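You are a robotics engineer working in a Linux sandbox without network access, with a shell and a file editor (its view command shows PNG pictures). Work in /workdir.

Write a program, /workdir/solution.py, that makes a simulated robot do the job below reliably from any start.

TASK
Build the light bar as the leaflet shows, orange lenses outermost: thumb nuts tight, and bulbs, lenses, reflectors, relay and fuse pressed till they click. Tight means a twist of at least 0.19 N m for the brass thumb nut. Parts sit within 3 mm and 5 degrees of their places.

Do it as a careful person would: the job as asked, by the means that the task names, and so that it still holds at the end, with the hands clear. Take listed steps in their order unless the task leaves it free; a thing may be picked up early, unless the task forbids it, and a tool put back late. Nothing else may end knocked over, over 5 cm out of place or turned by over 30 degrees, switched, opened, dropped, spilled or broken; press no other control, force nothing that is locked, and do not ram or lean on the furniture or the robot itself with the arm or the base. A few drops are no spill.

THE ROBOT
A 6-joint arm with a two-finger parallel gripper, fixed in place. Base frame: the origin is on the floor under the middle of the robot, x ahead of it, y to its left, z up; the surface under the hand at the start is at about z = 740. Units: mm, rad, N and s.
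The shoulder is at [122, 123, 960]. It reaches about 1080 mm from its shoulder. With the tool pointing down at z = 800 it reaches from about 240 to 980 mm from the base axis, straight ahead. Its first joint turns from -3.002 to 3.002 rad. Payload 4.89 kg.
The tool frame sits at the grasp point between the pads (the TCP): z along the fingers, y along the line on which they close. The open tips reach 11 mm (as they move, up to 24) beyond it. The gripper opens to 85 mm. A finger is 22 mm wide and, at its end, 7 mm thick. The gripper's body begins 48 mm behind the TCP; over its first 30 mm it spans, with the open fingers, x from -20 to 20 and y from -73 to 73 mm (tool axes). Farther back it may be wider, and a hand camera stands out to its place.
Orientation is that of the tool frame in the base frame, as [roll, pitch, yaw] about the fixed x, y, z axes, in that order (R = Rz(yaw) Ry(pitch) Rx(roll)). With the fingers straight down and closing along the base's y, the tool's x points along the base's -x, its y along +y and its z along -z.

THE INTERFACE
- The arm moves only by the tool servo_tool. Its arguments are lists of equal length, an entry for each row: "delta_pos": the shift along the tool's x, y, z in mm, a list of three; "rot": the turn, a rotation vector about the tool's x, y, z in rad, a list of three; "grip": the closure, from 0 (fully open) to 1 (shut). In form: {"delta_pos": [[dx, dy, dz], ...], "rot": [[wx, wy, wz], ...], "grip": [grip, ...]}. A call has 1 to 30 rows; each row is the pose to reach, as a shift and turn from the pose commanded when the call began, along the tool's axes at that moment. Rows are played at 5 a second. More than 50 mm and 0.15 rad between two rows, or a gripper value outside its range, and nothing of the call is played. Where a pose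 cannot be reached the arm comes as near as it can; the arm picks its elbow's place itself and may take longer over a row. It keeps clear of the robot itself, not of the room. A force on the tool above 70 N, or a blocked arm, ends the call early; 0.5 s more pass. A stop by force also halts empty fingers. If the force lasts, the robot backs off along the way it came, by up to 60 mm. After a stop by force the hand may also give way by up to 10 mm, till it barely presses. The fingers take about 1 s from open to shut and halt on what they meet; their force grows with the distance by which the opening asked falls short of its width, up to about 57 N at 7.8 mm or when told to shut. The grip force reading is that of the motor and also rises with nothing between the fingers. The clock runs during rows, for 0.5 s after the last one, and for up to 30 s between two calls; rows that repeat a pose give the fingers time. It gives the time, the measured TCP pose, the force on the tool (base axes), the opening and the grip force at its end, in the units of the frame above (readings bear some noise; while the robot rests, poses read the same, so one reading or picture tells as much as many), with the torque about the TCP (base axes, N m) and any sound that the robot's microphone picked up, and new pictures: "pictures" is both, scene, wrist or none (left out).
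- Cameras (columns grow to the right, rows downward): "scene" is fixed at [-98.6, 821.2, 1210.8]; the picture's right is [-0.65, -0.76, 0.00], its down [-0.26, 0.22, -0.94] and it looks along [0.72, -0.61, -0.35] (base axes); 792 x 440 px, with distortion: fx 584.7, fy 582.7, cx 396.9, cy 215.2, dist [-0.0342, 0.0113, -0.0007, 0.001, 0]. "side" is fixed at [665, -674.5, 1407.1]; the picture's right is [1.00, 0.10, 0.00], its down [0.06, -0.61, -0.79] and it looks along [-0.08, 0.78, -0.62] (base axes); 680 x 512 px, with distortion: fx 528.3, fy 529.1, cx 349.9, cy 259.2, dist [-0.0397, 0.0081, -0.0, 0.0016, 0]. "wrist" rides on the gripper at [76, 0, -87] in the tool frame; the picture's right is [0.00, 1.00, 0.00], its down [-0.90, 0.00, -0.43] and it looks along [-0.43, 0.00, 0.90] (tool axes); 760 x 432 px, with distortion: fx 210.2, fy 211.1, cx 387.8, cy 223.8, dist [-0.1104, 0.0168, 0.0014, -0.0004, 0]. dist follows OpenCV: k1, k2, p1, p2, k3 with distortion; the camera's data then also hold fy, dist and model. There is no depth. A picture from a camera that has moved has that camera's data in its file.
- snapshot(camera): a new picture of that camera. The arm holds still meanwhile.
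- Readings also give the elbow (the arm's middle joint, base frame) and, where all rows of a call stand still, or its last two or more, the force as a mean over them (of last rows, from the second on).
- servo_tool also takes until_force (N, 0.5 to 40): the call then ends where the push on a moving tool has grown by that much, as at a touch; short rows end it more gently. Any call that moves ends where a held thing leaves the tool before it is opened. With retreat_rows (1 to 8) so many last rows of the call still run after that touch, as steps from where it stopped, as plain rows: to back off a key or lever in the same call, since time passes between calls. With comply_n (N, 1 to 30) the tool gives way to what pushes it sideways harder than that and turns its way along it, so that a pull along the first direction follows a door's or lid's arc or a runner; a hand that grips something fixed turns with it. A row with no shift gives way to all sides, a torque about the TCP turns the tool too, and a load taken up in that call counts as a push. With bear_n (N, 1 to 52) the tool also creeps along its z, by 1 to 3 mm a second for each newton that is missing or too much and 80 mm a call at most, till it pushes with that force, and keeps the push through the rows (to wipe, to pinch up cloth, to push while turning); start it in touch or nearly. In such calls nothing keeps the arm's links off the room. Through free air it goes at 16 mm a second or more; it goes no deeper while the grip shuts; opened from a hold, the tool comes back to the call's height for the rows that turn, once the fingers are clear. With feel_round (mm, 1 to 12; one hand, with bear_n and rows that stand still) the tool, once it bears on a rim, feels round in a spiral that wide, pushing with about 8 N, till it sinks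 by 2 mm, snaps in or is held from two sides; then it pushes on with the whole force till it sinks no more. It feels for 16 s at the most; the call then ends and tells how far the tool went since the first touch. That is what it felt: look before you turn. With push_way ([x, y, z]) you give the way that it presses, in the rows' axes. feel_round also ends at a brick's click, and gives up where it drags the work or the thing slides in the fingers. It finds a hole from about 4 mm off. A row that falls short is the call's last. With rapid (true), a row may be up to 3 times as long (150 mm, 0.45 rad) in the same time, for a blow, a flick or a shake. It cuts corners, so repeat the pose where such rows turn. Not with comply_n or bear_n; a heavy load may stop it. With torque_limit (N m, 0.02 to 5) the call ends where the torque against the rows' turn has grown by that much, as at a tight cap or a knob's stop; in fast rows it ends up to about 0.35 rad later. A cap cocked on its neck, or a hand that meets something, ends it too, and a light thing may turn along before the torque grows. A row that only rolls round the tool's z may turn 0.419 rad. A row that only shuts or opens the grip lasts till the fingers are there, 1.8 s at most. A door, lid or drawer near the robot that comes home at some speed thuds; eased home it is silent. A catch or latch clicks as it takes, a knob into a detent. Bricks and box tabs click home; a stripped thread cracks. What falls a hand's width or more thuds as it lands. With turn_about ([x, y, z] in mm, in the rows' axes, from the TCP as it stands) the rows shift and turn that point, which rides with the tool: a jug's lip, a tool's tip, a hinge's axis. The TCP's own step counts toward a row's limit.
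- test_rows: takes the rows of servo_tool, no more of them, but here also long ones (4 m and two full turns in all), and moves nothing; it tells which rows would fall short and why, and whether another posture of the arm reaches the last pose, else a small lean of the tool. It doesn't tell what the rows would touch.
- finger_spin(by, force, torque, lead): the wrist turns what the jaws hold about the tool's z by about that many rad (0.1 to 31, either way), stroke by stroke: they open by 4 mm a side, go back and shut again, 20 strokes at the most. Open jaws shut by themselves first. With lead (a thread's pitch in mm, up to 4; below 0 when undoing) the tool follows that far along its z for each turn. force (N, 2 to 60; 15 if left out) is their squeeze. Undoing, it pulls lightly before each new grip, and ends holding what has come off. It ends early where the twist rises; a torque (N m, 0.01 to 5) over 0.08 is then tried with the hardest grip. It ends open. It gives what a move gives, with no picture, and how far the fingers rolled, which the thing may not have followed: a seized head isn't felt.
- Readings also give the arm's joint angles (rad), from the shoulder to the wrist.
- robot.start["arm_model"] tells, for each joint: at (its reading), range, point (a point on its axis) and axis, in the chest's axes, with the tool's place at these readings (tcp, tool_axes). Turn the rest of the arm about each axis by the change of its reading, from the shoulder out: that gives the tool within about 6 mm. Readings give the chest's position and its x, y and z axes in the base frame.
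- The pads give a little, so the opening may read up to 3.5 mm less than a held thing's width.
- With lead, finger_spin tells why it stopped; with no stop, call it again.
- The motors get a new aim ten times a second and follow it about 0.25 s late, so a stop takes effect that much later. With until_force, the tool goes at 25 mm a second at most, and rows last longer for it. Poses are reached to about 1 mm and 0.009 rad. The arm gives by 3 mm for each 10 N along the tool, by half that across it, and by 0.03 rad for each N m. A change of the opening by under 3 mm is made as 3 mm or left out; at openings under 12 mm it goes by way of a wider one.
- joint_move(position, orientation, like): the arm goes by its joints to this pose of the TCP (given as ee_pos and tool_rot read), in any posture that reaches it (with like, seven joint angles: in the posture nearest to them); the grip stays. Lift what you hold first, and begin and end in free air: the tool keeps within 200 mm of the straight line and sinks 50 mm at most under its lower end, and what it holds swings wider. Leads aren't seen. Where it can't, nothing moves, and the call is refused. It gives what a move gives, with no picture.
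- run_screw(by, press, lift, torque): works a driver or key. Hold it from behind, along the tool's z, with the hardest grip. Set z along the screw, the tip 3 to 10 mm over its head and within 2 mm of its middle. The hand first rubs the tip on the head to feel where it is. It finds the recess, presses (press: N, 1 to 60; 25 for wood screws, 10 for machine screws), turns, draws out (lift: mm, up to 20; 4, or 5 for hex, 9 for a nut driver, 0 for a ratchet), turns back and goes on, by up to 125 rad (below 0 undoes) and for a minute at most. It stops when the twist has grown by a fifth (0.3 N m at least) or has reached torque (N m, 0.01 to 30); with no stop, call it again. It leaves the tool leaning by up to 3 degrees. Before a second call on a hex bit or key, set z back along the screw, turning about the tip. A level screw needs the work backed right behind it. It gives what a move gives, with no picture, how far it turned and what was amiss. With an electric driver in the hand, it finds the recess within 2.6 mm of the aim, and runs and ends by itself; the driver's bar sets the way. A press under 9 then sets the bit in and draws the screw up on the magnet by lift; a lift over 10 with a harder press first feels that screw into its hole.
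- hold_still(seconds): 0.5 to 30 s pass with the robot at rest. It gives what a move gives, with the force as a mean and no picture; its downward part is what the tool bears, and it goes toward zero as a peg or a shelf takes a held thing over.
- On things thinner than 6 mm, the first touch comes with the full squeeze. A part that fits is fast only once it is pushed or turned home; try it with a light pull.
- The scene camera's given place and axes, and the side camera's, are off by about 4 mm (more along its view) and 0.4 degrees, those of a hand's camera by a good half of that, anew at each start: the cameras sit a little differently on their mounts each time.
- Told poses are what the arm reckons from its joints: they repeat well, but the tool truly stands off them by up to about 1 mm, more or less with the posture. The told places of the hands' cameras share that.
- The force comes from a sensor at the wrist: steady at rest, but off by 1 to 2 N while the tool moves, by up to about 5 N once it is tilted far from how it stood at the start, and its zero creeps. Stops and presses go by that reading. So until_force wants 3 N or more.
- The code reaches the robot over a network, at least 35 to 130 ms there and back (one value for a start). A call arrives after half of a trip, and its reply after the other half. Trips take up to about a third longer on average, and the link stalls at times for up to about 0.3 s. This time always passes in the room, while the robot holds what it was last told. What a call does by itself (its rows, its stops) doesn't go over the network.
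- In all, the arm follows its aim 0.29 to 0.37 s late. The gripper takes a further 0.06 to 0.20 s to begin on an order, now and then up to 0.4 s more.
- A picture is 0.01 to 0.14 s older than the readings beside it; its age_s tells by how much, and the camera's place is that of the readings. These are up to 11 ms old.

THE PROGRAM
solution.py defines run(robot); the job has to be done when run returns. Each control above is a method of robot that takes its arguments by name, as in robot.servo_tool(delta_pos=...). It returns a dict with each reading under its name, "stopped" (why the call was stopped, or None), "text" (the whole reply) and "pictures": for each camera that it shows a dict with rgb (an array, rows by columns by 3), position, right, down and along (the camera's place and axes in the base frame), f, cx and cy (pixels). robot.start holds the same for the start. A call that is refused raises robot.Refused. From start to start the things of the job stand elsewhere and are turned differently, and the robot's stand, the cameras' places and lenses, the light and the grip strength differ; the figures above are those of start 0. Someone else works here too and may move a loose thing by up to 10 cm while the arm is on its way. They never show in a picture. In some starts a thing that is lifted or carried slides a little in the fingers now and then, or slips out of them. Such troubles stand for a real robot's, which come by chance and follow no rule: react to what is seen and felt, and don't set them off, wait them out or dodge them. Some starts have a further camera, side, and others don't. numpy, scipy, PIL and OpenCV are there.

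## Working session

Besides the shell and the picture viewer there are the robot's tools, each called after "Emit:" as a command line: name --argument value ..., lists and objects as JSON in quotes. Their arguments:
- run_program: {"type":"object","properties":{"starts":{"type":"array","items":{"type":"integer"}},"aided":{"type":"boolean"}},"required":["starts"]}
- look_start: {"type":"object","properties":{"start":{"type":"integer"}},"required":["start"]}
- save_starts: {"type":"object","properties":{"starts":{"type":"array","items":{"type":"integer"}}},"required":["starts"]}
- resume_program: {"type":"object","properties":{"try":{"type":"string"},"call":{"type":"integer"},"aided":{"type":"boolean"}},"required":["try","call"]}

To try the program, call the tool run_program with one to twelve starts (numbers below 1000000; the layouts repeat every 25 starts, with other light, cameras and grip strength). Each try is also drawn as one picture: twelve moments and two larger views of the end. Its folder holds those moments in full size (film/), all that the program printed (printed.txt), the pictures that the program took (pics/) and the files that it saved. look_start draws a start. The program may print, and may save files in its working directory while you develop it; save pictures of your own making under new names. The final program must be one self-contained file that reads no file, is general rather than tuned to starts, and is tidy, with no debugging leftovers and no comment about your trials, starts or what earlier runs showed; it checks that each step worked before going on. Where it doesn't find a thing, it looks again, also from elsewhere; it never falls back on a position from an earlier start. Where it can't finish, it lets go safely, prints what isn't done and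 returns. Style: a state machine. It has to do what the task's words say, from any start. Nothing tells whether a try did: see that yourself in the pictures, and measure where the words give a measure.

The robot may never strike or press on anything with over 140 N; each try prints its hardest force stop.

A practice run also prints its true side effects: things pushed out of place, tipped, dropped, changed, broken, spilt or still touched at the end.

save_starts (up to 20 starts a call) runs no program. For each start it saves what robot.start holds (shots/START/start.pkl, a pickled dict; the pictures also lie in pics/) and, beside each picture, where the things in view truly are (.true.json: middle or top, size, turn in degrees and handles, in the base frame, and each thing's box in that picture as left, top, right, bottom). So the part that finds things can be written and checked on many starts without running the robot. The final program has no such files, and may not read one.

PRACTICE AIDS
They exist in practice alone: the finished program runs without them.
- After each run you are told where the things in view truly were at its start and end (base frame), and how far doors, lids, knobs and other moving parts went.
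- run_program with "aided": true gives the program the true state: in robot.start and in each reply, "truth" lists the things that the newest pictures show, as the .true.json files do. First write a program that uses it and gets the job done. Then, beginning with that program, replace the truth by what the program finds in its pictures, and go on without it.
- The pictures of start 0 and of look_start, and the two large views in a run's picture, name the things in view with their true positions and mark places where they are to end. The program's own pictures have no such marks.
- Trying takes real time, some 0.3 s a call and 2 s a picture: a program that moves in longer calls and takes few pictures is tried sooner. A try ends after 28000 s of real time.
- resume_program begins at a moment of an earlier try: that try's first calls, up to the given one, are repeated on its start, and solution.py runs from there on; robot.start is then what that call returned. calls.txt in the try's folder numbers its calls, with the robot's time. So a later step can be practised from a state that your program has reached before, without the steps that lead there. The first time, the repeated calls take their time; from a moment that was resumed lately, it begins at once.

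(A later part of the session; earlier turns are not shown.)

```bash
cd /workdir && wc -l src/*.py && cat src/80_build.py
```

```text
   106 src/00_head.py
    58 src/10_kin.py
   112 src/20_view.py
   154 src/30_solids.py
    56 src/35_models.py
   160 src/40_fit.py
   114 src/45_sweep.py
   217 src/50_find.py
   104 src/55_job.py
   170 src/60_scene.py
   293 src/65_plan.py
   116 src/70_arm.py
   508 src/80_build.py
  2168 total
# ---------------------------------------------------------------- the state machine

class State(Enum):
    OVERVIEW = auto()
    CALIBRATE = auto()
    SURVEY = auto()
    CHOOSE = auto()
    INSPECT = auto()
    PICK = auto()
    SET_DOWN = auto()
    ALIGN = auto()
    INSERT = auto()
    PRESS = auto()
    PUSH = auto()
    RUN_DOWN = auto()
    TIGHTEN = auto()
    CHECK = auto()
    RECOVER = auto()
    FIND_BAR = auto()
    RESEAT = auto()
    FINISH = auto()
    END = auto()


class Builder:
    """Each state is a method that does its step, checks it and returns the next state."""

    ATTEMPTS = 14  # for each part; also the most setbacks in a row
    STROKE = 2.8  # how far the wrist rolls to either side to turn a nut
    TWIST, LEAST_TWIST = 0.3, 0.24  # N m

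    def __init__(self, robot):
        self.bench, self.jobs = Bench(), leaflet_jobs()
        self.planner = Planner(Kinematics(robot.start), self.bench)
        self.arm = Arm(robot, self.planner)
        self.job = self.part = self.move = self.seat = None
        self.in_hand = None  # the held part's pose in the tool frame
        self.fast = self.bar_in_doubt = False
        self.surveys = self.setbacks = 0
        self.rechecked, self.doubts = [], []  # fitted parts tried since a pop was heard, and pops never cleared up

    def run(self, state=State.OVERVIEW):
        while state is not State.END:
            try:
                state = getattr(self, state.name.lower())()
            except (Setback, self.arm.robot.Refused) as trouble:
                print(f"{self.job or 'start'}: {trouble}")
                self.setbacks += 1
                hopeful = self.setbacks < self.ATTEMPTS
                state = State.END if state is State.FINISH else State.RECOVER if hopeful else State.FINISH
        left = [str(job) for job in self.jobs if not job.done] + self.doubts
        print("Not done: " + ", ".join(left) if left else "The light bar is built.")

    # ---- looking round

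    def pictures(self, poses):
        return [self.arm.travel(pose, Arm.FULL_OPENING, look=True) for pose in poses if pose is not None]

    def overview(self):
        """Finds the bar, the boards and the leaflet from high up."""
        bench, origin = self.bench, self.planner.kinematics.origin
        bench.bar, bench.boards = None, []

        def high_pose(azimuth):
            return shift(origin) @ turn(Z, azimuth * DEG) @ shift(620 + 30 * (self.setbacks % 3), 0, 160) @ DOWN

        def find(model, stance, level, centre, half):
            thing = locate(model, shift(Z * TABLE_Z) @ stance, TABLE_Z + level, views,
                           centre + np.outer((-half, half), X + Y), bench.things())
            return thing if thing and thing.likeness > 0.3 else None

        views = []
        for azimuth in (15, 60, -30, 105, -75):
            views += self.pictures([high_pose(azimuth)])
            bar = find(BAR, np.eye(4), BAR_TOP - 1, self.arm.pose[:3, 3], 400)
            if bar and bar.likeness > 0.6:
                break
        else:
            raise Setback("the bar isn't to be seen")
        views += self.pictures(high_pose(heading(bar.middle - origin) / DEG + change) for change in (30, 0, -30))
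        bench.bar = find(BAR, np.eye(4), BAR_TOP - 1, bar.middle, 40) or bar
        calibrate(self.arm.mount, bench.bar, views)
        balance(self.arm.mount, bench.bar, views)
        for _ in BOARDS:
            bench.boards += filter(None, [find(BOARDS[0], np.eye(4), BOARD_TOP, bar.middle, 450)])
        behind = bar.middle + 250 * self.planner.outward(bar.middle)
        bench.leaflet = find(LEAFLET, LEAFLET_STANCE, 0, behind, 220)
        if len(bench.boards) < 2 or not bench.leaflet:
            raise Setback("the boards or the leaflet aren't to be seen")
        return State.CALIBRATE

    def calibrate(self):
        """Looks at the bar from all sides to learn its exact place and that of the camera on the hand."""
        bar, poses = self.bench.bar, []
        way = self.planner.outward(bar.middle)
        for yaw, height, lean in ((-2.3, 100, 0 * X), (-1.4, 90, X), (-0.5, 170, 0 * X), (0, 70, -Y), (0, 70, 0 * X),
                                  (1.0, 90, -X), (2.0, 120, 0 * X)):
            choices = (self.planner.raised(shift(bar.middle - back * way + height * Z) @ turn(Z, heading(way))
                                           @ turn(lean, 0.45) @ turn(Z, yaw) @ DOWN) for back in (25, 60, 100))
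            poses.append(next((pose for pose in choices if self.planner.effort(pose) < np.inf), None))
        views = self.pictures(poses)
        calibrate(self.arm.mount, bar, views)
        balance(self.arm.mount, bar, views)
        if min(likeness(Thing(BAR, bar.pose), [view], (), SLIDING, (2,)) for view in views) < FAIR:
            self.arm.mount.pose = Mount.STATED
            raise Setback("the hand camera couldn't be calibrated")
        return State.SURVEY

    def survey(self):
        """Looks the bench over for loose parts; after the first time farther out, and from other places."""
        bench = self.bench
        middle = np.mean([board.middle for board in bench.boards], axis=0)
        way = unit(np.cross(bench.boards[0].middle - bench.boards[1].middle, Z))
        way *= np.sign(way @ self.planner.outward(middle))
        if self.surveys:
            change = 30 * (-1) ** self.surveys
            lanes = {along + change: np.array([-270, -150, -30, 90]) - change for along in range(600, -601, -120)}
        else:
            lanes = {along: (80, -40, -160) if abs(along) > 300 else (-20, -160)
                     for along in (480, 350, 220, 75, -75, -220, -350, -480)}
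        eyes = [middle + ahead * way + along * np.cross(Z, way) + 190 * Z
                for k, (along, lane) in enumerate(lanes.items(), 1) for ahead in lane[::(-1) ** k]]
        views = self.pictures(self.planner.viewpoint(eye, way, 0) for eye in eyes)
        self.surveys += 1
        bench.review(views, middle, np.inf)
        for model in PLATES:
            bench.find_plates(model, sum(job.kind.model is model and not job.done for job in self.jobs), views)
        bench.find_cloth(views)
        bench.refit_boards(views)
        return State.CHOOSE

    def find_bar(self):
        """Finds the bar anew, with what is fitted to it."""
        bench = self.bench
        views = self.pictures(self.planner.close_ups(bench.bar.middle, 210))
        known = Thing(BAR, bench.bar.pose)
        known.likeness = likeness(known, views, (), SLIDING)
        found = locate(BAR, shift(Z * bench.level), bench.level + BAR_TOP - 1, views,
                       known.middle + np.outer((-130, 130), X + Y), ())
        bar = found if found and found.likeness > known.likeness else known
        if bar.likeness < 0.3:
            raise Setback("the bar isn't to be seen")
        bench.move_bar(bar.pose @ turn(Z, np.pi * (bar.pose[:3, 0] @ known.pose[:3, 0] < 0)))
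        self.bar_in_doubt = False
        return State.CHOOSE

    # ---- fetching a part

    def choose(self):
        self.job = job = next((job for job in self.jobs if not job.done), None)
        if self.bar_in_doubt:
            return State.FIND_BAR
        if self.arm.clicks < 0:
            return State.RESEAT
        self.rechecked.clear()
        if not job or job.attempts >= self.ATTEMPTS:
            return State.FINISH
        job.attempts += 1
        parts = [thing for thing in self.bench.loose if thing.model is job.kind.model]
        if not parts:
            job.attempts += 2
            return State.SURVEY
        if self.part not in parts:
            self.part = min(parts, key=lambda part: norm(part.middle - self.bench.seat(job)[:3, 3]))
        return State.INSPECT

    def inspect(self):
        """Takes a close look at the part and what lies round it, and plans the next move."""
        part, centre = self.part, self.part.middle
        swivel = (0.5, 0, -0.5)[self.job.attempts % 3]
        views = self.pictures(self.planner.close_ups(centre, 90 + 0.7 * part.model.radius, swivel))
        self.bench.review(views, centre, 40)
        if part not in self.bench.loose and part.model in PLATES:
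            self.bench.find_plate_near(part.model, centre, views)
        if part not in self.bench.loose or part.model is not self.job.kind.model or norm(part.middle - centre) > 25:
            return State.CHOOSE
        self.part, self.move = self.planner.next_move(part, self.job)
        if not self.move:
            self.bench.loose.remove(part)
            raise Setback("no grip reaches the part")
        return State.PICK

    def pick(self):
        arm, part, move = self.arm, self.part, self.move
        tool = shift(-move.drag) @ move.pose @ move.grip
        view = arm.travel(self.planner.raised(drawn_back(tool)), move.opening, look=True)
        seen = Thing(part.model, part.pose)
        if likeness(seen, [view], self.bench.neighbours(part), leeway(1, 1, 0.1, 1e-3, 1e-3, 1e-3), (3, 2)) < 0.3:
            raise Setback("the part is no longer where it was seen")
        offset = shift(seen.middle - part.middle)
        if arm.feel(offset @ drawn_back(tool), offset @ tool):
            if arm.pose[2, 3] > tool[2, 3] + 2.5:
                raise Setback("the fingers met something on their way down")
            arm.play([shift(Z) @ arm.aim])
        if norm(move.drag) > 2:
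            arm.open_to(move.width + 6)
            arm.feel(shift(move.drag) @ arm.aim, force=8)
        in_hand = inverse(arm.pose) @ offset @ move.pose
        arm.open_to(0)
        if not -4 < arm.opening - move.width < 2 + 25 * abs(move.skew):
            arm.open_to(move.opening)
            raise Setback("the fingers missed the part")
        self.in_hand = shift(Y * (inverse(move.grip) - in_hand)[1, 3]) @ in_hand
        if not move.final:
            return State.SET_DOWN
        self.seat = shift(-self.job.kind.drop * Z) @ move.target
        if self.job.kind.is_started(part.pose, self.seat):
            self.seat[:2, 3] = seen.pose[:2, 3]
            return State.INSERT
        return State.ALIGN

    def holds_part(self):
        return self.arm.opening > max(self.move.width - 6, 2)

    def carry(self, target):
        """Brings the held part over the target and returns the view from there. Where the arm can, it keeps the
        part low, so that it wouldn't bounce or roll far if it slipped."""
        arm, tool = self.arm, target @ self.move.grip
        load = apply(self.in_hand, self.part.model.cloud[::3])
        rows = self.planner.low_path(arm.aim, tool, self.part, load, arm.opening)
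        if arm.feel(rows[0] if rows else shift(14 * Z) @ arm.aim, force=40) or not self.holds_part():
            raise Setback("the part couldn't be lifted")
        if rows:
            return arm.glide(*rows[1:], step=22, look=True)
        return arm.travel(self.planner.raised(tool, load), 0, load, look=True)

    def see_held(self, view):
        if not self.holds_part():
            raise Setback("the part has slipped out")
        held = find_in_hand(self.part.model, self.in_hand, self.move.skew, view)
        self.in_hand = inverse(view.tool) @ held.pose
        return held

    def let_go(self):
        self.arm.ease()
        self.part.pose, self.in_hand = self.arm.pose @ self.in_hand, None
        self.arm.open_to(self.move.width + Planner.RELEASE)

    def set_down(self):
        arm, move = self.arm, self.move
        self.see_held(self.carry(move.target))
        tool = move.target @ inverse(self.in_hand)
        if self.planner.effort(tool) == np.inf:
            tool = move.target @ move.grip
        if not arm.feel(shift(3 * Z) @ tool):
            arm.feel(shift(-1.5 * Z) @ tool, force=3, step=1)
        elif arm.pose[2, 3] > tool[2, 3] + 8 and move.target is not move.pose:
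            raise Setback("something lies where the part was to be put down")
        self.let_go()
        arm.glide(drawn_back(arm.aim), step=10)
        return State.CHOOSE

    # ---- fitting it

    def see_seat(self, view, held):
        """Finds the seat in the view; this also makes up for where the arm errs in this posture."""
        bench, host = self.bench, self.job.host
        bar = Thing(BAR, bench.bar.pose)
        if likeness(bar, [view], [held, *bench.fitted], leeway(2, 2, 0.02, 1e-5, 1e-5, 0.005), (5, 4, 3, 2)) < 0.35:
            self.bar_in_doubt = True
            raise Setback("the bar is no longer where it was seen")
        bench.move_bar(shift(Z * (bench.level - bar.pose[2, 3])) @ bar.pose)
        if host:
            others = [held, *[thing for thing in bench.fitted if thing is not host.part]]
            likeness(host.part, [view], others, leeway(1, 1, 0.01, 1e-5, 1e-5, 0.005), (3, 2))
        seat = bench.seat(self.job)
        self.seat = min(twins(held.model, seat, True), key=lambda twin: angle_between(twin[:3, 0], held.pose[:3, 0]))
        if held.model in ROUND:
            self.seat[:3, :3] = (swing(held.pose[:3, 2], Z) @ held.pose)[:3, :3]

    def over_seat(self, height):
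        return shift(height * Z) @ self.seat @ inverse(self.in_hand)

    def height(self):
        return (self.arm.pose @ self.in_hand)[2, 3] - self.seat[2, 3]

    def align(self):
        """Lines the part up just over its seat, by pictures that show both."""
        arm, kind = self.arm, self.job.kind
        taken = apply(self.in_hand, kind.model.middle)

        def line_up(view):
            held = self.see_held(view)
            self.see_seat(view, held)
            slide = norm(apply(self.in_hand, kind.model.middle) - taken)
            unsure = kind.model in ROUND and slide > 1.2 + 0.3 * self.job.attempts
            barred = slide > 2 and not self.planner.admits(self.over_seat(kind.drop + 2), self.move.width, self.part)
            if unsure or barred:
                raise Setback("the part has slid too far in the fingers")

        line_up(self.carry(shift(Z * (kind.entry + 5)) @ self.seat))
        if arm.feel(self.over_seat(kind.entry + 5), look=True):
            raise Setback("the part met something above its seat")
        line_up(arm.view())
        arm.glide(self.over_seat(kind.entry + 2.5))
        arm.clicks = min(arm.clicks, 0)
        return State.INSERT

    def has_clicked(self):
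        if self.arm.clicks < 0:
            raise Setback("a fitted part has popped out")
        return self.arm.clicks > 0

    def insert(self):
        """Lowers the part into what guides it. If it lands on the rim, the hand feels round for the way in,
        then tries a little ahead and behind, since that is the way in which the camera judges worst."""
        arm, kind = self.arm, self.job.kind
        self.fast, self.bar_in_doubt = False, True

        def goes_in():
            arm.feel(shift(Z * (kind.drop - 1 - self.height())) @ arm.aim, force=4, step=2)
            for force in (3, 10, 25):
                if kind.clicks and not self.has_clicked():
                    arm.press(force, 1.2)
            return self.has_clicked() or self.height() < kind.caught

        def feels_in():
            arm.ease()
            if not self.has_clicked():
                arm.bear(8, [arm.aim] * 5, feel_round=3)
            return goes_in()

        def goes_in_at(offset):
            arm.ease()
            ahead = unit(np.cross(Z, arm.aim[:3, 1]))
            arm.glide(shift(3 * Z) @ arm.aim, shift(offset * ahead) @ self.over_seat(kind.entry + 2.5))
            return goes_in()

        if not (goes_in() or feels_in() or kind.shallow or any(map(goes_in_at, (-1.2, 1.2, -2.4, 2.4)))):
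            raise Setback("the part doesn't go onto its seat")
        if kind.model is NUT:
            return State.RUN_DOWN
        return State.PUSH if kind.slides and not self.job.pushes else State.PRESS

    def press(self):
        """Presses harder, and then with a slight rocking, till the part clicks or, if it is a plate, lies flat."""
        arm, kind = self.arm, self.job.kind

        def is_home():
            return self.has_clicked() if kind.clicks else self.height() < kind.drop + 1.5

        forces = (40, 52) if kind.clicks else (8,)
        for force in forces:
            if not is_home():
                arm.press(force, 1.4)
        if not is_home():
            foot, angles = (arm.pose @ self.in_hand)[:3, 3], np.linspace(0, 4 * np.pi, 20)
            rocking = [about(foot, turn(np.cos(angle) * X + np.sin(angle) * Y, 0.03)) @ arm.aim for angle in angles]
            arm.bear(forces[-1], rocking + [arm.aim] * 2, look=True)
            self.see_held(arm.view())
        self.fast = is_home() or self.job.pushes > 1 and abs(self.height()) < 1.5 and self.resists_pull()
        if not self.fast and self.height() > kind.caught:
            raise Setback("the part doesn't go into its seat")
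        return State.PUSH if kind.clicks else State.CHECK

    def push(self):
        """Lets the part go, and pushes on its top unless it is home and has stayed there."""
        arm, clicks = self.arm, self.arm.clicks
        self.let_go()
        self.fast = arm.clicks > 0 or self.fast and arm.clicks == clicks
        if not self.fast:
            self.job.pushes += 1
            self.push_on(Thing(self.part.model, self.seat))
            self.fast = arm.clicks > 0
        return State.CHECK

    def push_on(self, part):
        """Pushes a part down till it clicks, with shut fingers, which can't slide along it as a grip can."""
        arm, clicks, tool = self.arm, self.arm.clicks, upright(self.arm.aim)
        tool[:3, 3] = (*part.middle[:2], part.cloud[:, 2].max() + finger_tip(0))
        arm.travel(self.planner.raised(tool), 0)
        arm.open_to(0)
        if arm.feel(shift(6 * Z) @ tool) or arm.feel(shift(-3 * Z) @ tool, step=1):
            for force in (12, 30, 52, 52):
                if arm.clicks <= clicks:
                    arm.press(force, 1.6)
            arm.ease()

    def resists_pull(self):
        """Tries with a light pull whether the part was home already, and presses it down again."""
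        arm = self.arm
        arm.ease()
        seated = arm.pose[2, 3]
        for _ in range(6):
            if arm.push > -3 and arm.pose[2, 3] < seated + 1.5:
                arm.play([shift(1.5 * Z) @ arm.aim] * 2)
        resisted = arm.push <= -3
        arm.press(45, 2)
        return resisted or self.has_clicked()

    def regrip_nut(self, roll, opening):
        """Lets the nut go, turns back to the given roll, squarely over the stud, and takes it again."""
        arm = self.arm
        nut = arm.pose @ self.in_hand
        arm.open_to(self.move.width + 10)
        tool = upright(arm.aim)
        tool[:3, 3] = self.seat[:3, 3] + Z * (max(self.height(), 0) + NUT_HOLD + finger_tip(self.move.width))
        if norm(step_between(arm.aim, tool) / Arm.SLACK) > 1:
            arm.glide(tool)
        arm.play(arm.rolls(roll))
        arm.open_to(opening)
        self.in_hand = inverse(arm.pose) @ nut

    def run_down(self):
        """Spins the nut down its thread with a light grip, which can't overtighten it."""
        arm, light = self.arm, self.move.width - 4.5
        if norm(self.in_hand[:2, 3]) < 1 and self.in_hand[2, 2] < -0.999:
            arm.bear(3, arm.rolls(self.STROKE), torque_limit=0.12)
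        for _ in range(9):
            self.regrip_nut(-self.STROKE, light)
            arm.bear(2, arm.rolls(self.STROKE), torque_limit=0.12)
            if "torque" in str(arm.stopped) and self.height() < 2.5:
                break
        return State.TIGHTEN if self.height() < 2.5 else State.CHECK

    def tighten(self):
        """Turns the nut slowly up to the twist, then measures what it takes to turn it any further."""
        arm = self.arm
        for _ in range(6):
            self.regrip_nut(min(arm.posture[5], 0), 0)
            arm.play(arm.rolls(self.STROKE, 0.03), torque_limit=self.TWIST)
            if arm.stopped:
                arm.play([arm.aim @ turn(Z, 0.03), arm.aim @ turn(Z, 0.045)])
                self.fast = arm.twist > self.LEAST_TWIST
            if self.fast:
                break
        return State.CHECK

    def check(self):
        """Lets the part go, and sees whether it sits in its place."""
        arm, bench, job, part = self.arm, self.bench, self.job, self.part
        if self.in_hand is not None:
            self.let_go()
        view = arm.glide(self.planner.raised(shift(35 * Z) @ arm.aim), step=20, look=True)
        if not self.fast:
            part.pose = shift(Z * max(part.pose[2, 3] - self.seat[2, 3], 0)) @ self.seat
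            raise Setback("the part isn't fast yet")
        part.pose = bench.seat(job)
        if not bench.shows_in_place(part, [view]):
            views = self.pictures(self.planner.close_ups(part.middle, 100 + 0.7 * part.model.radius))
            if not bench.shows_in_place(part, views):
                raise Setback("the part isn't in its place")
        bench.loose.remove(part)
        bench.fitted.append(part)
        arm.clicks = min(arm.clicks - job.kind.clicks, 0)
        job.part, self.bar_in_doubt, self.setbacks = part, False, 0
        return State.CHOOSE

    # ---- when a step fails

    def recover(self):
        """Frees the hand: a held part goes back to where it lay, and a lost one is sought below where it was lost."""
        arm, move, job = self.arm, self.move, self.job
        if not self.surveys:
            return State.OVERVIEW
        arm.ease()
        if self.in_hand is None:
            return State.CHOOSE
        if not self.holds_part():
            self.let_go()
            self.bench.drop(self.part)
        elif move.final and arm.clicks >= 0 and job.kind.is_started(arm.pose @ self.in_hand, self.bench.seat(job)):
            self.let_go()
        elif move.target is not move.pose:
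            move.target, move.final = move.pose, False
            return State.SET_DOWN
        else:
            self.put_down_here()
        return State.CHOOSE

    def reseat(self):
        """After a pop, takes the nearest fitted part that hasn't been tried and isn't under a lens. If it has left
        its place it is to be fitted anew; if not, a push shows whether it is the one."""
        arm, bench = self.arm, self.bench
        suspects = [job for job in self.jobs
                    if job.done and job.kind.clicks and job not in self.rechecked and not bench.covers(job.part)]
        if not suspects:
            self.doubts.append("a part that popped out and couldn't be found")
            arm.clicks += 1
            return State.CHOOSE
        self.job = job = min(suspects, key=lambda job: norm(job.part.middle - self.seat[:3, 3]))
        self.rechecked.append(job)
        if bench.shows_in_place(job.part, self.pictures(self.planner.close_ups(job.part.middle, 110))):
            self.push_on(job.part)
        else:
            bench.fitted.remove(job.part)
            bench.loose.append(job.part)
            self.part, job.part = job.part, None
            arm.clicks += 1
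        return State.CHOOSE

    def put_down_here(self):
        lowest = apply(self.arm.pose @ self.in_hand, self.part.model.corners)[:, 2].min()
        self.arm.feel(shift(Z * (self.bench.level - lowest)) @ self.arm.aim)
        self.let_go()

    def finish(self):
        if self.in_hand is not None:
            self.put_down_here()
        self.arm.rise()
        way = self.planner.outward(self.arm.pose[:3, 3])
        rest = shift(self.planner.kinematics.origin + 480 * way + 30 * Z) @ turn(Z, heading(way)) @ DOWN
        self.arm.travel(rest, Arm.FULL_OPENING)
        return State.END


def run(robot):
    Builder(robot).run()
```

```bash
cd /workdir && cat src/70_arm.py src/55_job.py; cat lg.sh; cat sm.py
```

```text
# ---------------------------------------------------------------- moving the arm

class Setback(Exception):
    """A step didn't go as planned."""


class Arm:
    FULL_OPENING = 85.3
    SLACK = np.repeat([0.6, 0.006], 3)  # how far the tool may rest from the commanded pose
    GIVE = 0.35  # mm per N

    def __init__(self, robot, planner):
        self.robot, self.planner, self.mount = robot, planner, Mount()
        self.clicks = 0  # parts heard going home, less those heard coming out and those already counted as fitted
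        self.note(robot.start)
        self.aim, self.asked_opening, self.tare = self.pose, self.opening, self.force

    def note(self, reply):
        self.reply, self.stopped = reply, reply.get("stopped")
        self.pose = frame(Rotation.from_euler("xyz", reply["tool_rot"]).as_matrix(), reply["ee_pos"])
        self.posture = np.delete(reply["joint angles"], 2)
        self.opening, self.force, self.twist = reply["grip_width"], np.array(reply["wrist_force"]), reply["moment"][2]
        for sound in re.findall("snap|click|pop", str(reply.get("heard"))):
            self.clicks += -1 if sound == "pop" else 1

    @property
    def push(self):
        """How hard the hand presses down."""
        return self.force[2] - self.tare[2]

    def view(self):
        return View(self.reply["pictures"]["wrist"], self.pose[:3, 3], self.opening, self.mount)

    def play(self, poses, look=False, **options):
        """Goes through the poses, one a row, till it is stopped; `look` takes a picture at the end.
        Rows count from the commanded pose, which isn't told: `aim` keeps track of it."""
        grip = float(np.clip(1 - self.asked_opening / self.FULL_OPENING, 0, 1))
        for first in range(0, len(poses), 30):
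            batch, shifts, turns = poses[first:first + 30], [], [np.zeros(3)]
            for row in inverse(self.aim) @ np.array(batch):
                short = rotvec(row)
                turns.append(min(short, short - 2 * np.pi * unit(short), key=lambda way: norm(way - turns[-1])))
                shifts.append(row[:3, 3].tolist())
            picture = "wrist" if look and first + 30 >= len(poses) else "none"
            self.note(self.robot.servo_tool(delta_pos=shifts, rot=np.array(turns[1:]).tolist(),
                                            grip=[grip] * len(batch), pictures=picture, **options))
            gap = step_between(batch[-1], self.pose)
            self.aim = nudged(batch[-1], gap - 0.85 * np.clip(gap, -self.SLACK, self.SLACK))
            if self.stopped:
                break

    def line(self, *poses, step=46.0):
        rows = [self.aim]
        for pose in poses:
            start, count = rows[-1], rows_between(rows[-1], pose, step)
            rows += [nudged(start, step_between(start, pose) * (k + 1) / count) for k in range(count)]
        return rows[1:]

    def glide(self, *poses, step=46.0, look=False):
        """Moves in straight lines through free air."""
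        self.play(self.line(*poses, step=step) + [poses[-1]] * look, look)
        if self.stopped:
            raise Setback(self.stopped.split(";")[0])
        self.tare = self.force
        return self.view() if look else None

    def rise(self, load=NOTHING):
        above = self.planner.raised(self.aim, load)
        if above[2, 3] > self.aim[2, 3] + 3:
            self.glide(above, step=20)

    def travel(self, pose, opening, load=NOTHING, look=False):
        """Rises to the safe height and goes to the pose; nearer to the base if the leaflet is in the way."""
        kinematics = self.planner.kinematics
        self.rise(load)
        self.asked_opening = opening
        drawn_in = [shift(kinematics.origin + 450 * self.planner.outward(end[:3, 3])) @ frame(end[:3, :3])
                    for end in (self.pose, pose)]
        for stops in ([pose], [*drawn_in, pose], [*map(upright, drawn_in), pose]):
            postures = [self.posture] + [kinematics.solve(stop) for stop in stops]
            if all(posture is not None for posture in postures):
                legs = [self.planner.path(a, b, load) for a, b in zip(postures, postures[1:])]
                if all(legs):
                    return self.glide(*[row for leg in legs for row in leg[1:]], look=look)
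        raise Setback("the arm has no clear way")

    def feel(self, *poses, force=5.0, step=5.0, look=False):
        """Moves slowly in straight lines, and tells whether it touched something on the way."""
        self.play(self.line(*poses, step=step), look, until_force=force)
        return bool(self.stopped)

    def bear(self, force, poses, **options):
        """Presses straight down while it goes through the poses."""
        self.play(poses, bear_n=force, push_way=(-self.aim[2, :3]).tolist(), **options)

    def press(self, force, seconds):
        """Presses straight down, and gives way to the sideways force that the last push has built up."""
        relief = np.clip(0.5 * self.GIVE * (self.force - self.tare), -2, 2) * [1, 1, 0]
        self.bear(force, [shift(relief * (self.push > 10)) @ self.aim] * round(5 * seconds))

    def ease(self):
        """Takes the push off, by as much as the arm has given under it."""
        for _ in range(4):
            if self.push > 3:
                self.play([shift(Z * self.GIVE * self.push) @ self.aim])

    def open_to(self, opening):
        self.asked_opening = opening
        self.play([self.aim])

    def rolls(self, angle, step=0.41):
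        """Rows that turn the last joint to the given reading."""
        change = angle - self.posture[5]
        return [self.aim @ turn(Z, roll) for roll in np.linspace(0, change, int(abs(change) / step) + 2)[1:]]


# ---------------------------------------------------------------- the job

@dataclass(eq=False)
class Kind:
    name: str
    model: Model
    body: tuple  # the heights between which the fingers may take it
    entry: float  # how far above its seat it first meets what guides it
    rests: tuple  # which of its directions point up where it is put down to be gripped anew, best first
    clicks: bool = True
    drop: float = 0.0  # how far above its seat it may be let go
    slides: bool = False  # whether it gives the fingers too little hold to be pressed home in their grip

    @property
    def caught(self):
        """Below this height above its seat, it has surely found its way in."""
        return 0.8 * self.entry - 0.4

    @property
    def shallow(self):
        """Whether its guide is so low that a small slide in the fingers could hide that it has gone in."""
        return self.entry < 7

    def is_started(self, pose, seat):
        """Whether it stands in what guides it, so that it only has to be pushed or turned home."""
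        offset = pose[:3, 3] - seat[:3, 3]
        in_line = self.model in ROUND or abs(pose[:3, 0] @ seat[:3, 0]) > np.cos(4 * DEG)
        return in_line and norm(offset[:2]) < 2.5 and offset[2] < self.caught and pose[2, 2] > np.cos(10 * DEG)

    @cached_property
    def grips(self):
        """Ways to take it: the tool's axes and the pads' middle in its frame, its width, and the gripped face."""
        found = []
        for axis in range(self.model in ROUND, 3 if self.model.radius < 30 else 2):
            heights = self.model.corners[:, 2]
            bottom, top = (0, 0.1) if axis == 2 else self.body
            body = self.model.corners[(heights >= bottom) & (heights <= top)]
            low, high = body.min(0), body.max(0)
            if axis == 2:
                high[2] = heights.max()
            elif self.model in ROUND:
                low[0] = high[0] = 0
            elif self.model in PLATES:
                low[0], high[0] = low[0] + 9, high[0] - 9
            size, middle = high - low, (high + low) / 2
            if size[axis] > 60:
                continue
            face = np.array(list(itertools.product(*[
                np.linspace(-side / 2, side / 2, int(side) + 1) if k != axis else [0] for k, side in enumerate(size)])))
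            stations = (0, -20, 20, -42, 42, -56, 56) if self.model in PLATES else (0,)
            for station, angle, flip in itertools.product(stations, np.arange(0, 360, 7.5) * DEG, (0, np.pi)):
                pose = shift(middle + station * X) @ swing(Y, np.eye(3)[axis]) @ turn(Y, angle) @ turn(Z, flip)
                found.append((pose, size[axis], ((face - station * X) @ pose[:3, :3])[:, ::2]))
        return found


NUT_HOLD = 7.5  # how far above the underside of a nut the finger tips stay, to clear the rims of the lamp back
KINDS = {kind.model: kind for kind in [
    Kind("gasket", GASKET, (0, 4), 26, (Z,), clicks=False, drop=6.0),
    Kind("lamp back", BACK, (0, 9.8), 22, (Z,), clicks=False),
    Kind("thumb nut", NUT, (6, 17.6), 12, (Z, X), clicks=False),
    Kind("bulb", BULB, (13, 26.6), 10, (X,)),
    Kind("red lens", RED_LENS, (0, 26), 4, (Z, X, Y)),
    Kind("orange lens", ORANGE_LENS, (0, 26), 4, (Z, X, Y)),
    Kind("reflector", REFLECTOR, (0, 7.8), 5, (Z, X), slides=True),
    Kind("relay", RELAY, (11.2, 36.9), 11.2, (X, Y)),
    Kind("fuse", FUSE, (12.6, 33), 12.6, (Y,))]}


@dataclass(eq=False)
class Job:
    """One part's place: `spot` in the frame of the bar, or of the part that fills the `host` job."""
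    kind: Kind
    where: str
    spot: tuple
    host: "Job" = None
    part: Thing = None
    attempts: int = 0
    pushes: int = 0

    @property
    def done(self):
        return self.part is not None

    def __str__(self):
        return f"{self.where} {self.kind.name}".strip()


def leaflet_jobs():
    sides = list(zip(("left", "right"), LAMPS))
    backs = [Job(KINDS[BACK], side, (x, y, BAR_TOP + 4)) for side, (x, y) in sides]
    ends = [(back, f"{back.where} {end}", sign * np.sign(back.spot[0]))
            for back in backs for end, sign in (("outer", 1), ("inner", -1))]
    return [*[Job(KINDS[GASKET], side, (x, y, BAR_TOP)) for side, (x, y) in sides],
            *backs,
            *[Job(KINDS[NUT], end, tuple(np.add(back.spot, (way * HOLES[1], 0, 10)))) for back, end, way in ends],
            *[Job(KINDS[BULB], end, (way * BAYS[1], 0, 3.2), back) for back, end, way in ends],
            *[Job(KINDS[RED_LENS], back.where, (way * BAYS[1], 0, 10.8), back) for back, _, way in ends[1::2]],
            *[Job(KINDS[ORANGE_LENS], back.where, (way * BAYS[1], 0, 10.8), back) for back, _, way in ends[::2]],
            *[Job(KINDS[REFLECTOR], side, (*peg, BAR_TOP)) for (side, _), peg in zip(sides, PEGS)],
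            Job(KINDS[RELAY], "", (*RELAY_SOCKET, 15.3)),
            Job(KINDS[FUSE], "", (*FUSE_SOCKET, 15))]


#!/bin/bash
# lg.sh RUN FROM TO : log between calls
awk -v a=$2 -v b=$3 '/^   #/{n=substr($1,2)+0} n>=a&&n<=b' runs/$1*/log.txt | sed -e "s/'until_force'/uf/; s/stopped in row/STOP/; s/the force on the tool changed.*/force/; s/  */ /g; s/servo/s/" | cut -c1-${4:-150}
# sm.py RUN [from] [to]: one line per attempt
import sys,glob,re
f=sorted(glob.glob(f'runs/{sys.argv[1]}*/log.txt'))[0]; a=int(sys.argv[2]) if len(sys.argv)>2 else 0; b=int(sys.argv[3]) if len(sys.argv)>3 else 1e9
out=[];n=0
for l in open(f):
    l=re.sub(' +',' ',l.strip()).replace('[ ','[').replace(' ]',']')
    m=re.match(r'#(\d+)',l)
    if m: n=int(m[1])
    if not a<=n<=b: continue
    if l.startswith(('INSPECT','SURVEY','FIND_BAR','FINISH')): out.append('\n'+l.replace('INSPECT ','').replace('thumb ','').replace('left','L').replace('right','R').replace('real','r'))
    elif l.startswith('part ['):
        m=re.match(r'part \[(.*?)\] z\[(.*?)\] (\S+) move (\S+) final=(\w)\w+ skew (\S+) lean (\S+) w(\S+) open(\S+)',l)
        out.append(f"{[round(float(x)) for x in m[1].split()]} z{float(m[2].split()[2]):.1f} L{m[3]} {'F' if m[5]=='T' else 'A'}{m[4]}{' sk'+m[6] if m[6] not in('0','-0') else ''} ({m[7]}) +{float(m[9])-float(m[8]):.0f}".replace(', ',','))
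    elif re.match(r'held \d',l):
        m=re.match(r'held (\S+) d\[(.*?)\] r\[(.*?)\]',l); N=lambda s:sum(float(x)**2 for x in s.split())**.5
        out.append(f"h{float(m[1]):.1f}"+(f"/{N(m[2]):.1f}/{N(m[3]):.0f}°" if N(m[2])>1 or N(m[3])>2.5 else ''))
    elif l.startswith('!!'): out.append('!!'+l.split(':')[-1][:40])
    elif 'heard' in l: out.append(l.split('heard: ')[1][:12])
    elif 'feel_round' in l: out.append('FR')
print(' '.join(out))
```

```bash
cd /workdir && python sm.py 031_start57 330 800 | cut -c1-220; grep -n "heard" runs/031_start57/log.txt | cut -c1-200
```

```text
L inner bulb @331 r1943 [545,606,755] z0.0 L1.74 F5.5 (29,-60) +16 !! the fingers missed the part 
L inner bulb @338 r1968 
L inner bulb @342 r1979 [561,577,755] z0.0 L1.59 F7.6 (-37,52) +4 h1.7 h1.6 snap 
R outer bulb @360 r2074 [488,-161,747] z-0.0 L1.62 F6.8 (37,-52) +16 h0.7 h0.8 snap 
R inner bulb @380 r2200 [514,-342,747] z0.0 L1.73 F6.8 (52,-37) +16 h0.8 h0.5 snap 
L red lens @398 r2303 [659,513,763] z1.0 L1.07 F1.7 (0,0) +16 h1.3 h1.2 snap 
R red lens @417 r2403 [659,-185,763] z1.0 L1.45 F1.6 (0,0) +16 h1.0 h1.0 snap 
L orange lens @435 r2502 [658,586,763] z1.0 L1.28 F1.7 (0,0) +16 h1.3 h1.1/1.2/3° snap pop !! the part isn't fast yet 
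FIND_BAR L orange lens @460 r2623 
L orange lens @463 r2636 [758,338,783] z1.0 L1.32 F1.7 (0,0) +16 h1.0/8.7/12° pop snap !! the part isn't fast yet 
FIND_BAR L orange lens @486 r2854 
L orange lens @489 r2863 [758,338,783] z1.0 L1.11 F1.7 (-2,0) +16 h1.0/9.3/14° pop snap !! the part isn't fast yet 
FIND_BAR L orange lens @512 r3111 
L orange lens @515 r3120 [758,338,783] z1.0 L1.14 F1.7 (1,0) +16 h1.1/9.6/15° pop snap !! the part isn't fast yet 
FIND_BAR L orange lens @538 r3358 
L orange lens @541 r3366 [758,338,783] z1.0 L1.16 F1.7 (-2,0) +16 pop !! a fitted part has popped out h1.3 
FIND_BAR L orange lens @554 r3433 snap 
L orange lens @600 r3676 [757,340,786] z1.0 L0.88 F1.7 (-5,0) +16 h1.2/3.2/9° !! the part met something above its seat h1.1 
L orange lens @615 r3768 
L orange lens @618 r3784 [758,354,780] z0.1 L0.86 F3.3 (45,-37) +16 h0.9/7.3/3° !! the bar is no longer where it was seen h0.6/6.1/4° 
FIND_BAR L orange lens @631 r3880 
L orange lens @635 r3890 
L orange lens @638 r3902 [590,-77,763] z1.0 L1.24 F1.7 (-15,0) +16 h1.4 h1.1 snap 
SURVEY R orange lens @658 r4035 
SURVEY R orange lens @702 r4180 
SURVEY R orange lens @747 r4342 
SURVEY R orange lens @792 r4476
555:   #328 t787 servo6 {'bear_n': 25} [768.9, 320.3, 797.0] F[-6.4, 1.8, 26.4] Mz0.09 w13.6 g52.1  heard: snap
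608:   #356 t857 servo6 {'bear_n': 25} [758.3, 305.8, 796.7] F[-4.1, -2.8, 25.9] Mz-0.2 w14.0 g51.8  heard: snap
648:   #375 t908 servo7 {'bear_n': 40} [756.7, 26.4, 795.7] F[-7.4, -4.1, 39.4] Mz-0.17 w13.6 g51.2  heard: snap
683:   #394 t950 servo6 {'bear_n': 25} [744.8, 57.9, 799.2] F[-5.2, 1.6, 23.3] Mz-0.02 w14.0 g51.8  heard: snap
719:   #412 t987 servo6 {'bear_n': 25} [758.8, 287.3, 795.3] F[-6.8, 1.9, 24.5] Mz0.02 w48.1 g50.6  heard: snap
756:   #431 t1029 servo6 {'bear_n': 25} [762.1, 57.9, 796.2] F[-6.1, 1.8, 24.7] Mz0.07 w48.1 g50.4  heard: snap
796:   #450 t1069 servo7 {'bear_n': 40} [758.0, 337.9, 795.5] F[-7.0, -1.8, 39.4] Mz-0.11 w48.1 g50.2  heard: snap
800:   #453 t1072 servo1  [758.0, 337.9, 795.5] F[4.3, 2.5, 2.1] Mz0.02 w48.1 g50.5  heard: pop
840:   #477 t1122 servo1  [758.1, 337.9, 789.2] F[1.3, 1.9, 17.5] Mz0.2 w48.1 g50.3  heard: pop
843:   #480 t1125 servo1  [757.8, 337.8, 789.3] F[0.6, 0.5, 1.0] Mz-0.01 w56.8 g0.1  heard: snap
883:   #503 t1172 servo1  [757.7, 337.9, 789.4] F[2.4, 3.0, 16.9] Mz0.15 w48.1 g48.7  heard: pop
886:   #506 t1176 servo1  [758.0, 338.0, 789.7] F[0.5, 1.4, 0.9] Mz-0.03 w56.8 g0.0  heard: snap
927:   #530 t1224 servo1  [757.8, 337.7, 789.4] F[4.3, 3.2, 5.1] Mz-0.05 w48.1 g50.1  heard: pop
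929:   #532 t1227 servo1  [757.9, 337.3, 789.3] F[0.1, 1.1, 0.7] Mz-0.02 w56.8 g0.1  heard: snap
956:   #549 t1262 servo6 {'bear_n': 3} [757.5, 338.3, 796.0] F[-3.0, 3.3, 2.6] Mz0.06 w48.1 g50.4  heard: pop
1016:   #598 t1343 servo8 {'bear_n': 30} [763.8, 6.5, 814.5] F[-7.2, 2.2, 31.6] Mz-0.03 w0.0 g41.3  heard: snap
1113:   #653 t1476 servo7 {'bear_n': 40} [755.8, 320.8, 796.3] F[-6.0, -0.9, 38.5] Mz-0.06 w48.1 g49.8  heard: snap
```

```bash
cd /workdir && ./lg.sh 031_start57 441 486 170
```

```text
 #441 t1051 s1 [657.9, 585.9, 776.1] F[1.0, 1.3, 1.3] Mz0.01 w48.1 g49.7 
ALIGN left orange lens @441 real2522
 #442 t1052 s2 {uf: 40} [657.7, 586.0, 784.7] F[0.1, 1.2, 0.0] Mz-0.03 w48.1 g50.3 
 #443 t1056 s17P [758.5, 338.4, 834.4] F[-0.1, 1.4, 0.3] Mz-0.02 w48.1 g50.1 
 held 1.33 d[-0.26 -0.05 -0.51] r[-0.03 -1.47 -0.01] at[758.51 338.63 822.07]
 like bar 1.63 d[ 0.09 0.36 -0. ] r[-0. 0. -0.09]
 like lamp back 0.60 d[ 0.17 -0.02 0. ] r[-0. 0. -0.12]
 #444 t1059 s6P {uf: 5.0} [759.1, 338.7, 804.4] F[0.1, 0.5, 0.9] Mz0.02 w48.1 g50.0 
 held 1.15 d[1.07 0.01 0.64] r[-0.02 3.1 0.05] at[759.1 337.53 791.46]
 like bar 1.67 d[ 0. -0.27 0.01] r[0. 0. 0.03]
 like lamp back 1.15 d[-0.15 -0. 0. ] r[-0. -0. 0.11]
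 #445 t1060 s1 [758.2, 338.1, 803.1] F[0.3, 1.2, 1.7] Mz-0.01 w48.1 g50.4 
INSERT left orange lens @445 real2535
 height 7.3
 #446 t1062 s5 {uf: 4} [758.2, 337.3, 797.4] F[0.4, 0.5, 1.1] Mz-0.01 w48.1 g50.1 STOP 5: force
 #447 t1064 s6 {'bear_n': 3} [758.3, 337.5, 797.3] F[-0.3, -1.4, 3.2] Mz-0.07 w48.1 g50.3 
 #448 t1065 s6 {'bear_n': 10} [758.4, 337.6, 796.9] F[-2.3, -2.0, 9.2] Mz-0.07 w48.1 g50.5 
 #449 t1067 s6 {'bear_n': 25} [758.6, 337.9, 796.4] F[-6.8, -3.4, 24.4] Mz-0.13 w48.1 g50.6 
 height 0.6
 seat [758.25 337.73 768.52]
PRESS left orange lens @449 real2575
 #450 t1069 s7 {'bear_n': 40} [758.0, 337.9, 795.5] F[-7.0, -1.8, 39.4] Mz-0.11 w48.1 g50.2 heard: snap
PUSH left orange lens @450 real2589
 #451 t1070 s1 [758.0, 337.9, 795.5] F[1.9, 3.4, 12.4] Mz0.01 w48.1 g50.0 
 #452 t1071 s1 [758.0, 337.9, 795.5] F[0.4, -0.7, 8.0] Mz-0.02 w48.1 g50.4 
 #453 t1072 s1 [758.0, 337.9, 795.5] F[4.3, 2.5, 2.1] Mz0.02 w48.1 g50.5 heard: pop
 #454 t1073 s1 [757.0, 337.7, 794.2] F[0.2, 0.9, 0.8] Mz-0.03 w56.8 g0.1 
 #455 t1074 s3 [756.9, 337.7, 835.4] F[0.0, 1.0, 0.3] Mz-0.04 w56.8 g0.1 
 #456 t1076 s1 [758.1, 337.9, 835.8] F[0.1, 0.7, 0.5] Mz-0.04 w0.0 g38.7 
 #457 t1076 s1 [758.1, 337.8, 835.8] F[0.5, 0.6, 0.2] Mz-0.04 w0.0 g38.3 
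 #458 t1078 s2 {uf: 5.0} [758.1, 337.8, 827.5] F[0.5, 0.9, 1.5] Mz-0.02 w0.0 g38.5 
 #459 t1080 s10 {uf: 5.0} [758.2, 337.8, 820.6] F[-0.4, 0.4, 5.3] Mz-0.01 w0.0 g41.5 
CHECK left orange lens @459 real2618
 #460 t1081 s3P [758.2, 337.9, 853.0] F[0.0, 0.7, 0.2] Mz-0.03 w0.0 g38.8 
!! left orange lens: the part isn't fast yet
RECOVER left orange lens @460 real2623
FIND_BAR left orange lens @460 real2623
 #461 t1084 s12P [783.2, 313.7, 919.0] F[0.4, 1.2, 0.1] Mz-0.08 w84.9 g0.1 
 #462 t1086 s6P [681.3, 158.2, 919.0] F[0.4, 1.4, 0.8] Mz-0.07 w84.9 g0.0 
 #463 t1088 s6P [845.1, 69.8, 919.0] F[0.1, 1.5, 0.6] Mz-0.1 w84.9 g0.1 
INSPECT left orange lens @463 real2636
 #464 t1093 s10P [853.3, 401.6, 844.1] F[0.4, 0.8, 0.8] Mz-0.06 w84.9 g0.1 
 #465 t1094 s4P [775.7, 337.0, 844.7] F[0.6, 1.0, 0.6] Mz-0.08 w84.9 g0.0 
 #466 t1096 s4P [846.4, 264.4, 844.4] F[-0.3, 1.5, 1.0] Mz-0.1 w84.9 g0.0 
 part [758.14 337.98 782.95] z[0.01 0.01 1. ] 1.32 move 1.7 final=True skew 0 lean 0,0 w48.0 open64 tip[0. 0. 6.]
PICK left orange lens @466 real2646
 #467 t1100 s14P [758.5, 338.0, 836.1] F[0.7, 0.7, 0.7] Mz-0.02 w63.9 g0.0 
 like orange lens 1.24 d[ 0.19 -0.2 0.05] r[ 0.01 -0. 0.01]
 #468 t1103 s9 {uf: 5.0} [758.7, 337.9, 795.9] F[0.2, 1.3, 1.7] Mz-0.01 w63.9 g0.1 
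 #469 t1105 s1 [758.3, 337.9, 796.2] F[0.2, 1.1, 1.3] Mz0.0 w48.1 g50.4 
INSERT left orange lens @469 real2660
 height 0.5
 #470 t1106 s1 {uf: 4} [758.3, 337.9, 796.2] F[0.2, 1.0, 1.6] Mz0.0 w48.1 g50.6 STOP 1: force
 #471 t1108 s6 {'bear_n': 3} [758.3, 337.9, 796.2] F[0.3, 1.0, 3.6] Mz0.01 w48.1 g50.0 
 #472 t1110 s6 {'bear_n': 10} [758.3, 337.9, 796.1] F[-1.5, 0.3, 9.4] Mz0.01 w48.1 g50.3 
 #473 t1112 s6 {'bear_n': 25} [758.3, 337.9, 796.1] F[-6.1, -0.7, 25.5] Mz0.01 w48.1 g50.8 
 height 0.4
 seat [758.23 337.65 768.53]
PRESS left orange lens @473 real2699
 #474 t1114 s7 {'bear_n': 40} [758.3, 337.9, 796.1] F[-7.2, -2.1, 40.0] Mz0.01 w48.1 g50.8 
 #475 t1116 s7 {'bear_n': 52} [758.2, 337.9, 795.7] F[-8.5, -0.8, 51.0] Mz0.03 w48.1 g50.8 
 #476 t1121 s22P {'bear_n': 52} [758.1, 338.0, 789.2] F[-8.9, -0.9, 52.9] Mz0.26 w48.1 g51.0 
 held 0.98 d[-8.6 -0.16 1.13] r[ -0.02 -12.37 0.04] at[758.08 346.57 775.15]
 height -7.3
PUSH left orange lens @476 real2782
 #477 t1122 s1 [758.1, 337.9, 789.2] F[1.3, 1.9, 17.5] Mz0.2 w48.1 g50.3 heard: pop
 #478 t1123 s1 [757.8, 337.8, 789.2] F[3.3, 2.8, 6.4] Mz0.05 w48.1 g50.0 
 #479 t1124 s1 [757.8, 337.8, 789.3] F[5.5, 1.3, 2.2] Mz0.07 w48.1 g49.9 
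 #480 t1125 s1 [757.8, 337.8, 789.3] F[0.6, 0.5, 1.0] Mz-0.01 w56.8 g0.1 heard: snap
 #481 t1126 s3 [756.2, 338.0, 835.2] F[0.6, 1.0, 0.5] Mz-0.04 w56.8 g0.1 
 #482 t1128 s1 [757.3, 338.3, 835.1] F[-0.3, 0.9, 0.1] Mz-0.02 w0.0 g41.9 
 #483 t1129 s1 [757.3, 338.3, 835.1] F[0.3, 1.2, 0.5] Mz-0.02 w0.0 g41.8 
 #484 t1130 s2 {uf: 5.0} [758.6, 336.9, 826.6] F[0.4, 1.1, 1.6] Mz-0.02 w0.0 g41.6 
 #485 t1132 s9 {uf: 5.0} [758.2, 338.0, 820.4] F[-0.7, 0.5, 4.6] Mz0.0 w0.0 g41.5 
CHECK left orange lens @485 real2849
 #486 t1134 s3P [758.4, 337.8, 853.6] F[0.3, 1.3, 0.6] Mz-0.02 w0.0 g41.9 
!! left orange lens: the part isn't fast yet
RECOVER left orange lens @486 real2854
FIND_BAR left orange lens @486 real2854
```

```bash
cd /workdir && python sm.py 031_start56 440 700 | cut -c1-200; grep "heard" runs/031_start56/log.txt | cut -c1-160 | tail -13
```

```text
[617,20,763] z1.0 L1.34 F1.6 (0,0) +16 h1.4 h1.2 snap 
L orange lens @457 r2732 [603,826,762] z1.0 L1.09 F3.7 (-43,-44) +16 h1.2 h0.6/1.7/5° snap pop !! the part isn't fast yet 
FIND_BAR L orange lens @483 r2891 
L orange lens @486 r2901 [680,533,783] z1.0 L1.27 F1.7 (0,0) +16 h1.0/9.9/12° pop snap !! the part isn't fast yet 
FIND_BAR L orange lens @510 r3214 
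L orange lens @513 r3224 [679,533,783] z1.0 L1.16 F1.7 (1,0) +16 h1.0/10.3/13° !! the part isn't fast yet 
FIND_BAR L orange lens @544 r3585 
L orange lens @547 r3595 [678,533,784] z1.0 L0.99 F1.7 (2,0) +16 pop h1.0/10.1/12° !! a fitted part has popped out h0.8/4.8/10° 
FIND_BAR L orange lens @569 r3858 snap 
L orange lens @584 r3933 [676,536,779] z0.1 L0.88 F6.0 (-23,60) +16 h0.6/1.8/4° !! the part met something above its seat h0.6/1.2/2° 
L orange lens @600 r4010 [680,528,784] z1.0 L0.64 A2.2 (-10,-7) +16 !! the fingers missed the part 
L orange lens @608 r4053 [680,529,785] z1.0 L0.82 A2.1 (7,0) +16 !! the fingers missed the part 
L orange lens @616 r4097 [676,530,786] z1.0 L1.07 F1.7 (-4,0) +16 h1.2 h0.9 snap 
R orange lens @635 r4194 [621,93,763] z1.0 L1.30 F1.7 (0,0) +16 h1.2 h1.1 snap 
L reflector @653 r4288 [608,642,754] z1.0 L1.06 F3.5 (0,0) +16 !! the fingers missed the part 
L reflector @660 r4308 
L reflector @664 r4315 [648,676,754] z1.0 L1.07 F3.6 (0,0) +16 h0.9 h0.9 snap 
R reflector @693 r4456 [607,-75,754] z1.0 L1.25 F3.4 (3,0) +16
   #453 t1120 servo6 {'bear_n': 25} [674.6, 254.0, 796.3] F[-6.3, 0.6, 24.4] Mz-0.14 w47.9 g46.9  heard: snap
   #473 t1164 servo7 {'bear_n': 52} [679.0, 514.9, 799.3] F[-1.4, 3.1, 50.6] Mz-0.18 w47.9 g47.5  heard: snap
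   #474 t1164 servo1  [679.1, 515.2, 799.5] F[3.3, -0.1, 14.9] Mz0.01 w47.9 g47.4  heard: pop
   #500 t1220 servo1  [679.5, 533.7, 789.2] F[3.5, 1.8, 19.7] Mz0.23 w47.9 g46.5  heard: pop
   #504 t1225 servo1  [679.2, 533.6, 789.3] F[0.2, 0.3, 0.2] Mz0.01 w56.8 g0.0  heard: snap
   #560 t1344 servo22P {'bear_n': 52} [677.8, 533.3, 789.3] F[-7.6, -5.1, 51.8] Mz0.29 w47.9 g44.9  heard: pop
   #581 t1383 servo8 {'bear_n': 30} [676.1, 481.7, 820.4] F[-6.9, -3.8, 30.5] Mz0.01 w0.0 g37.6  heard: snap
   #631 t1506 servo6 {'bear_n': 25} [676.2, 532.9, 796.9] F[-3.4, -0.8, 23.1] Mz0.02 w47.9 g45.7  heard: snap
   #649 t1548 servo6 {'bear_n': 25} [672.9, 201.8, 795.5] F[-5.9, 3.1, 23.7] Mz-0.05 w47.9 g46.5  heard: snap
   #689 t1629 servo8 {'bear_n': 52} [612.8, 507.9, 787.4] F[-10.0, -6.3, 52.3] Mz0.02 w0.0 g38.2  heard: snap
   #707 t1667 servo6 {'bear_n': 25} [610.6, 228.0, 778.1] F[-6.0, -0.6, 24.4] Mz0.08 w44.0 g46.8  heard: snap
   #740 t1749 servo7 {'bear_n': 40} [678.5, 385.7, 796.7] F[-3.3, -0.9, 40.2] Mz-0.06 w28.1 g47.6  heard: snap
   #758 t1788 servo6 {'bear_n': 25} [594.6, 368.4, 789.2] F[-1.6, 1.4, 24.0] Mz-0.14 w29.2 g47.7  heard: snap
```

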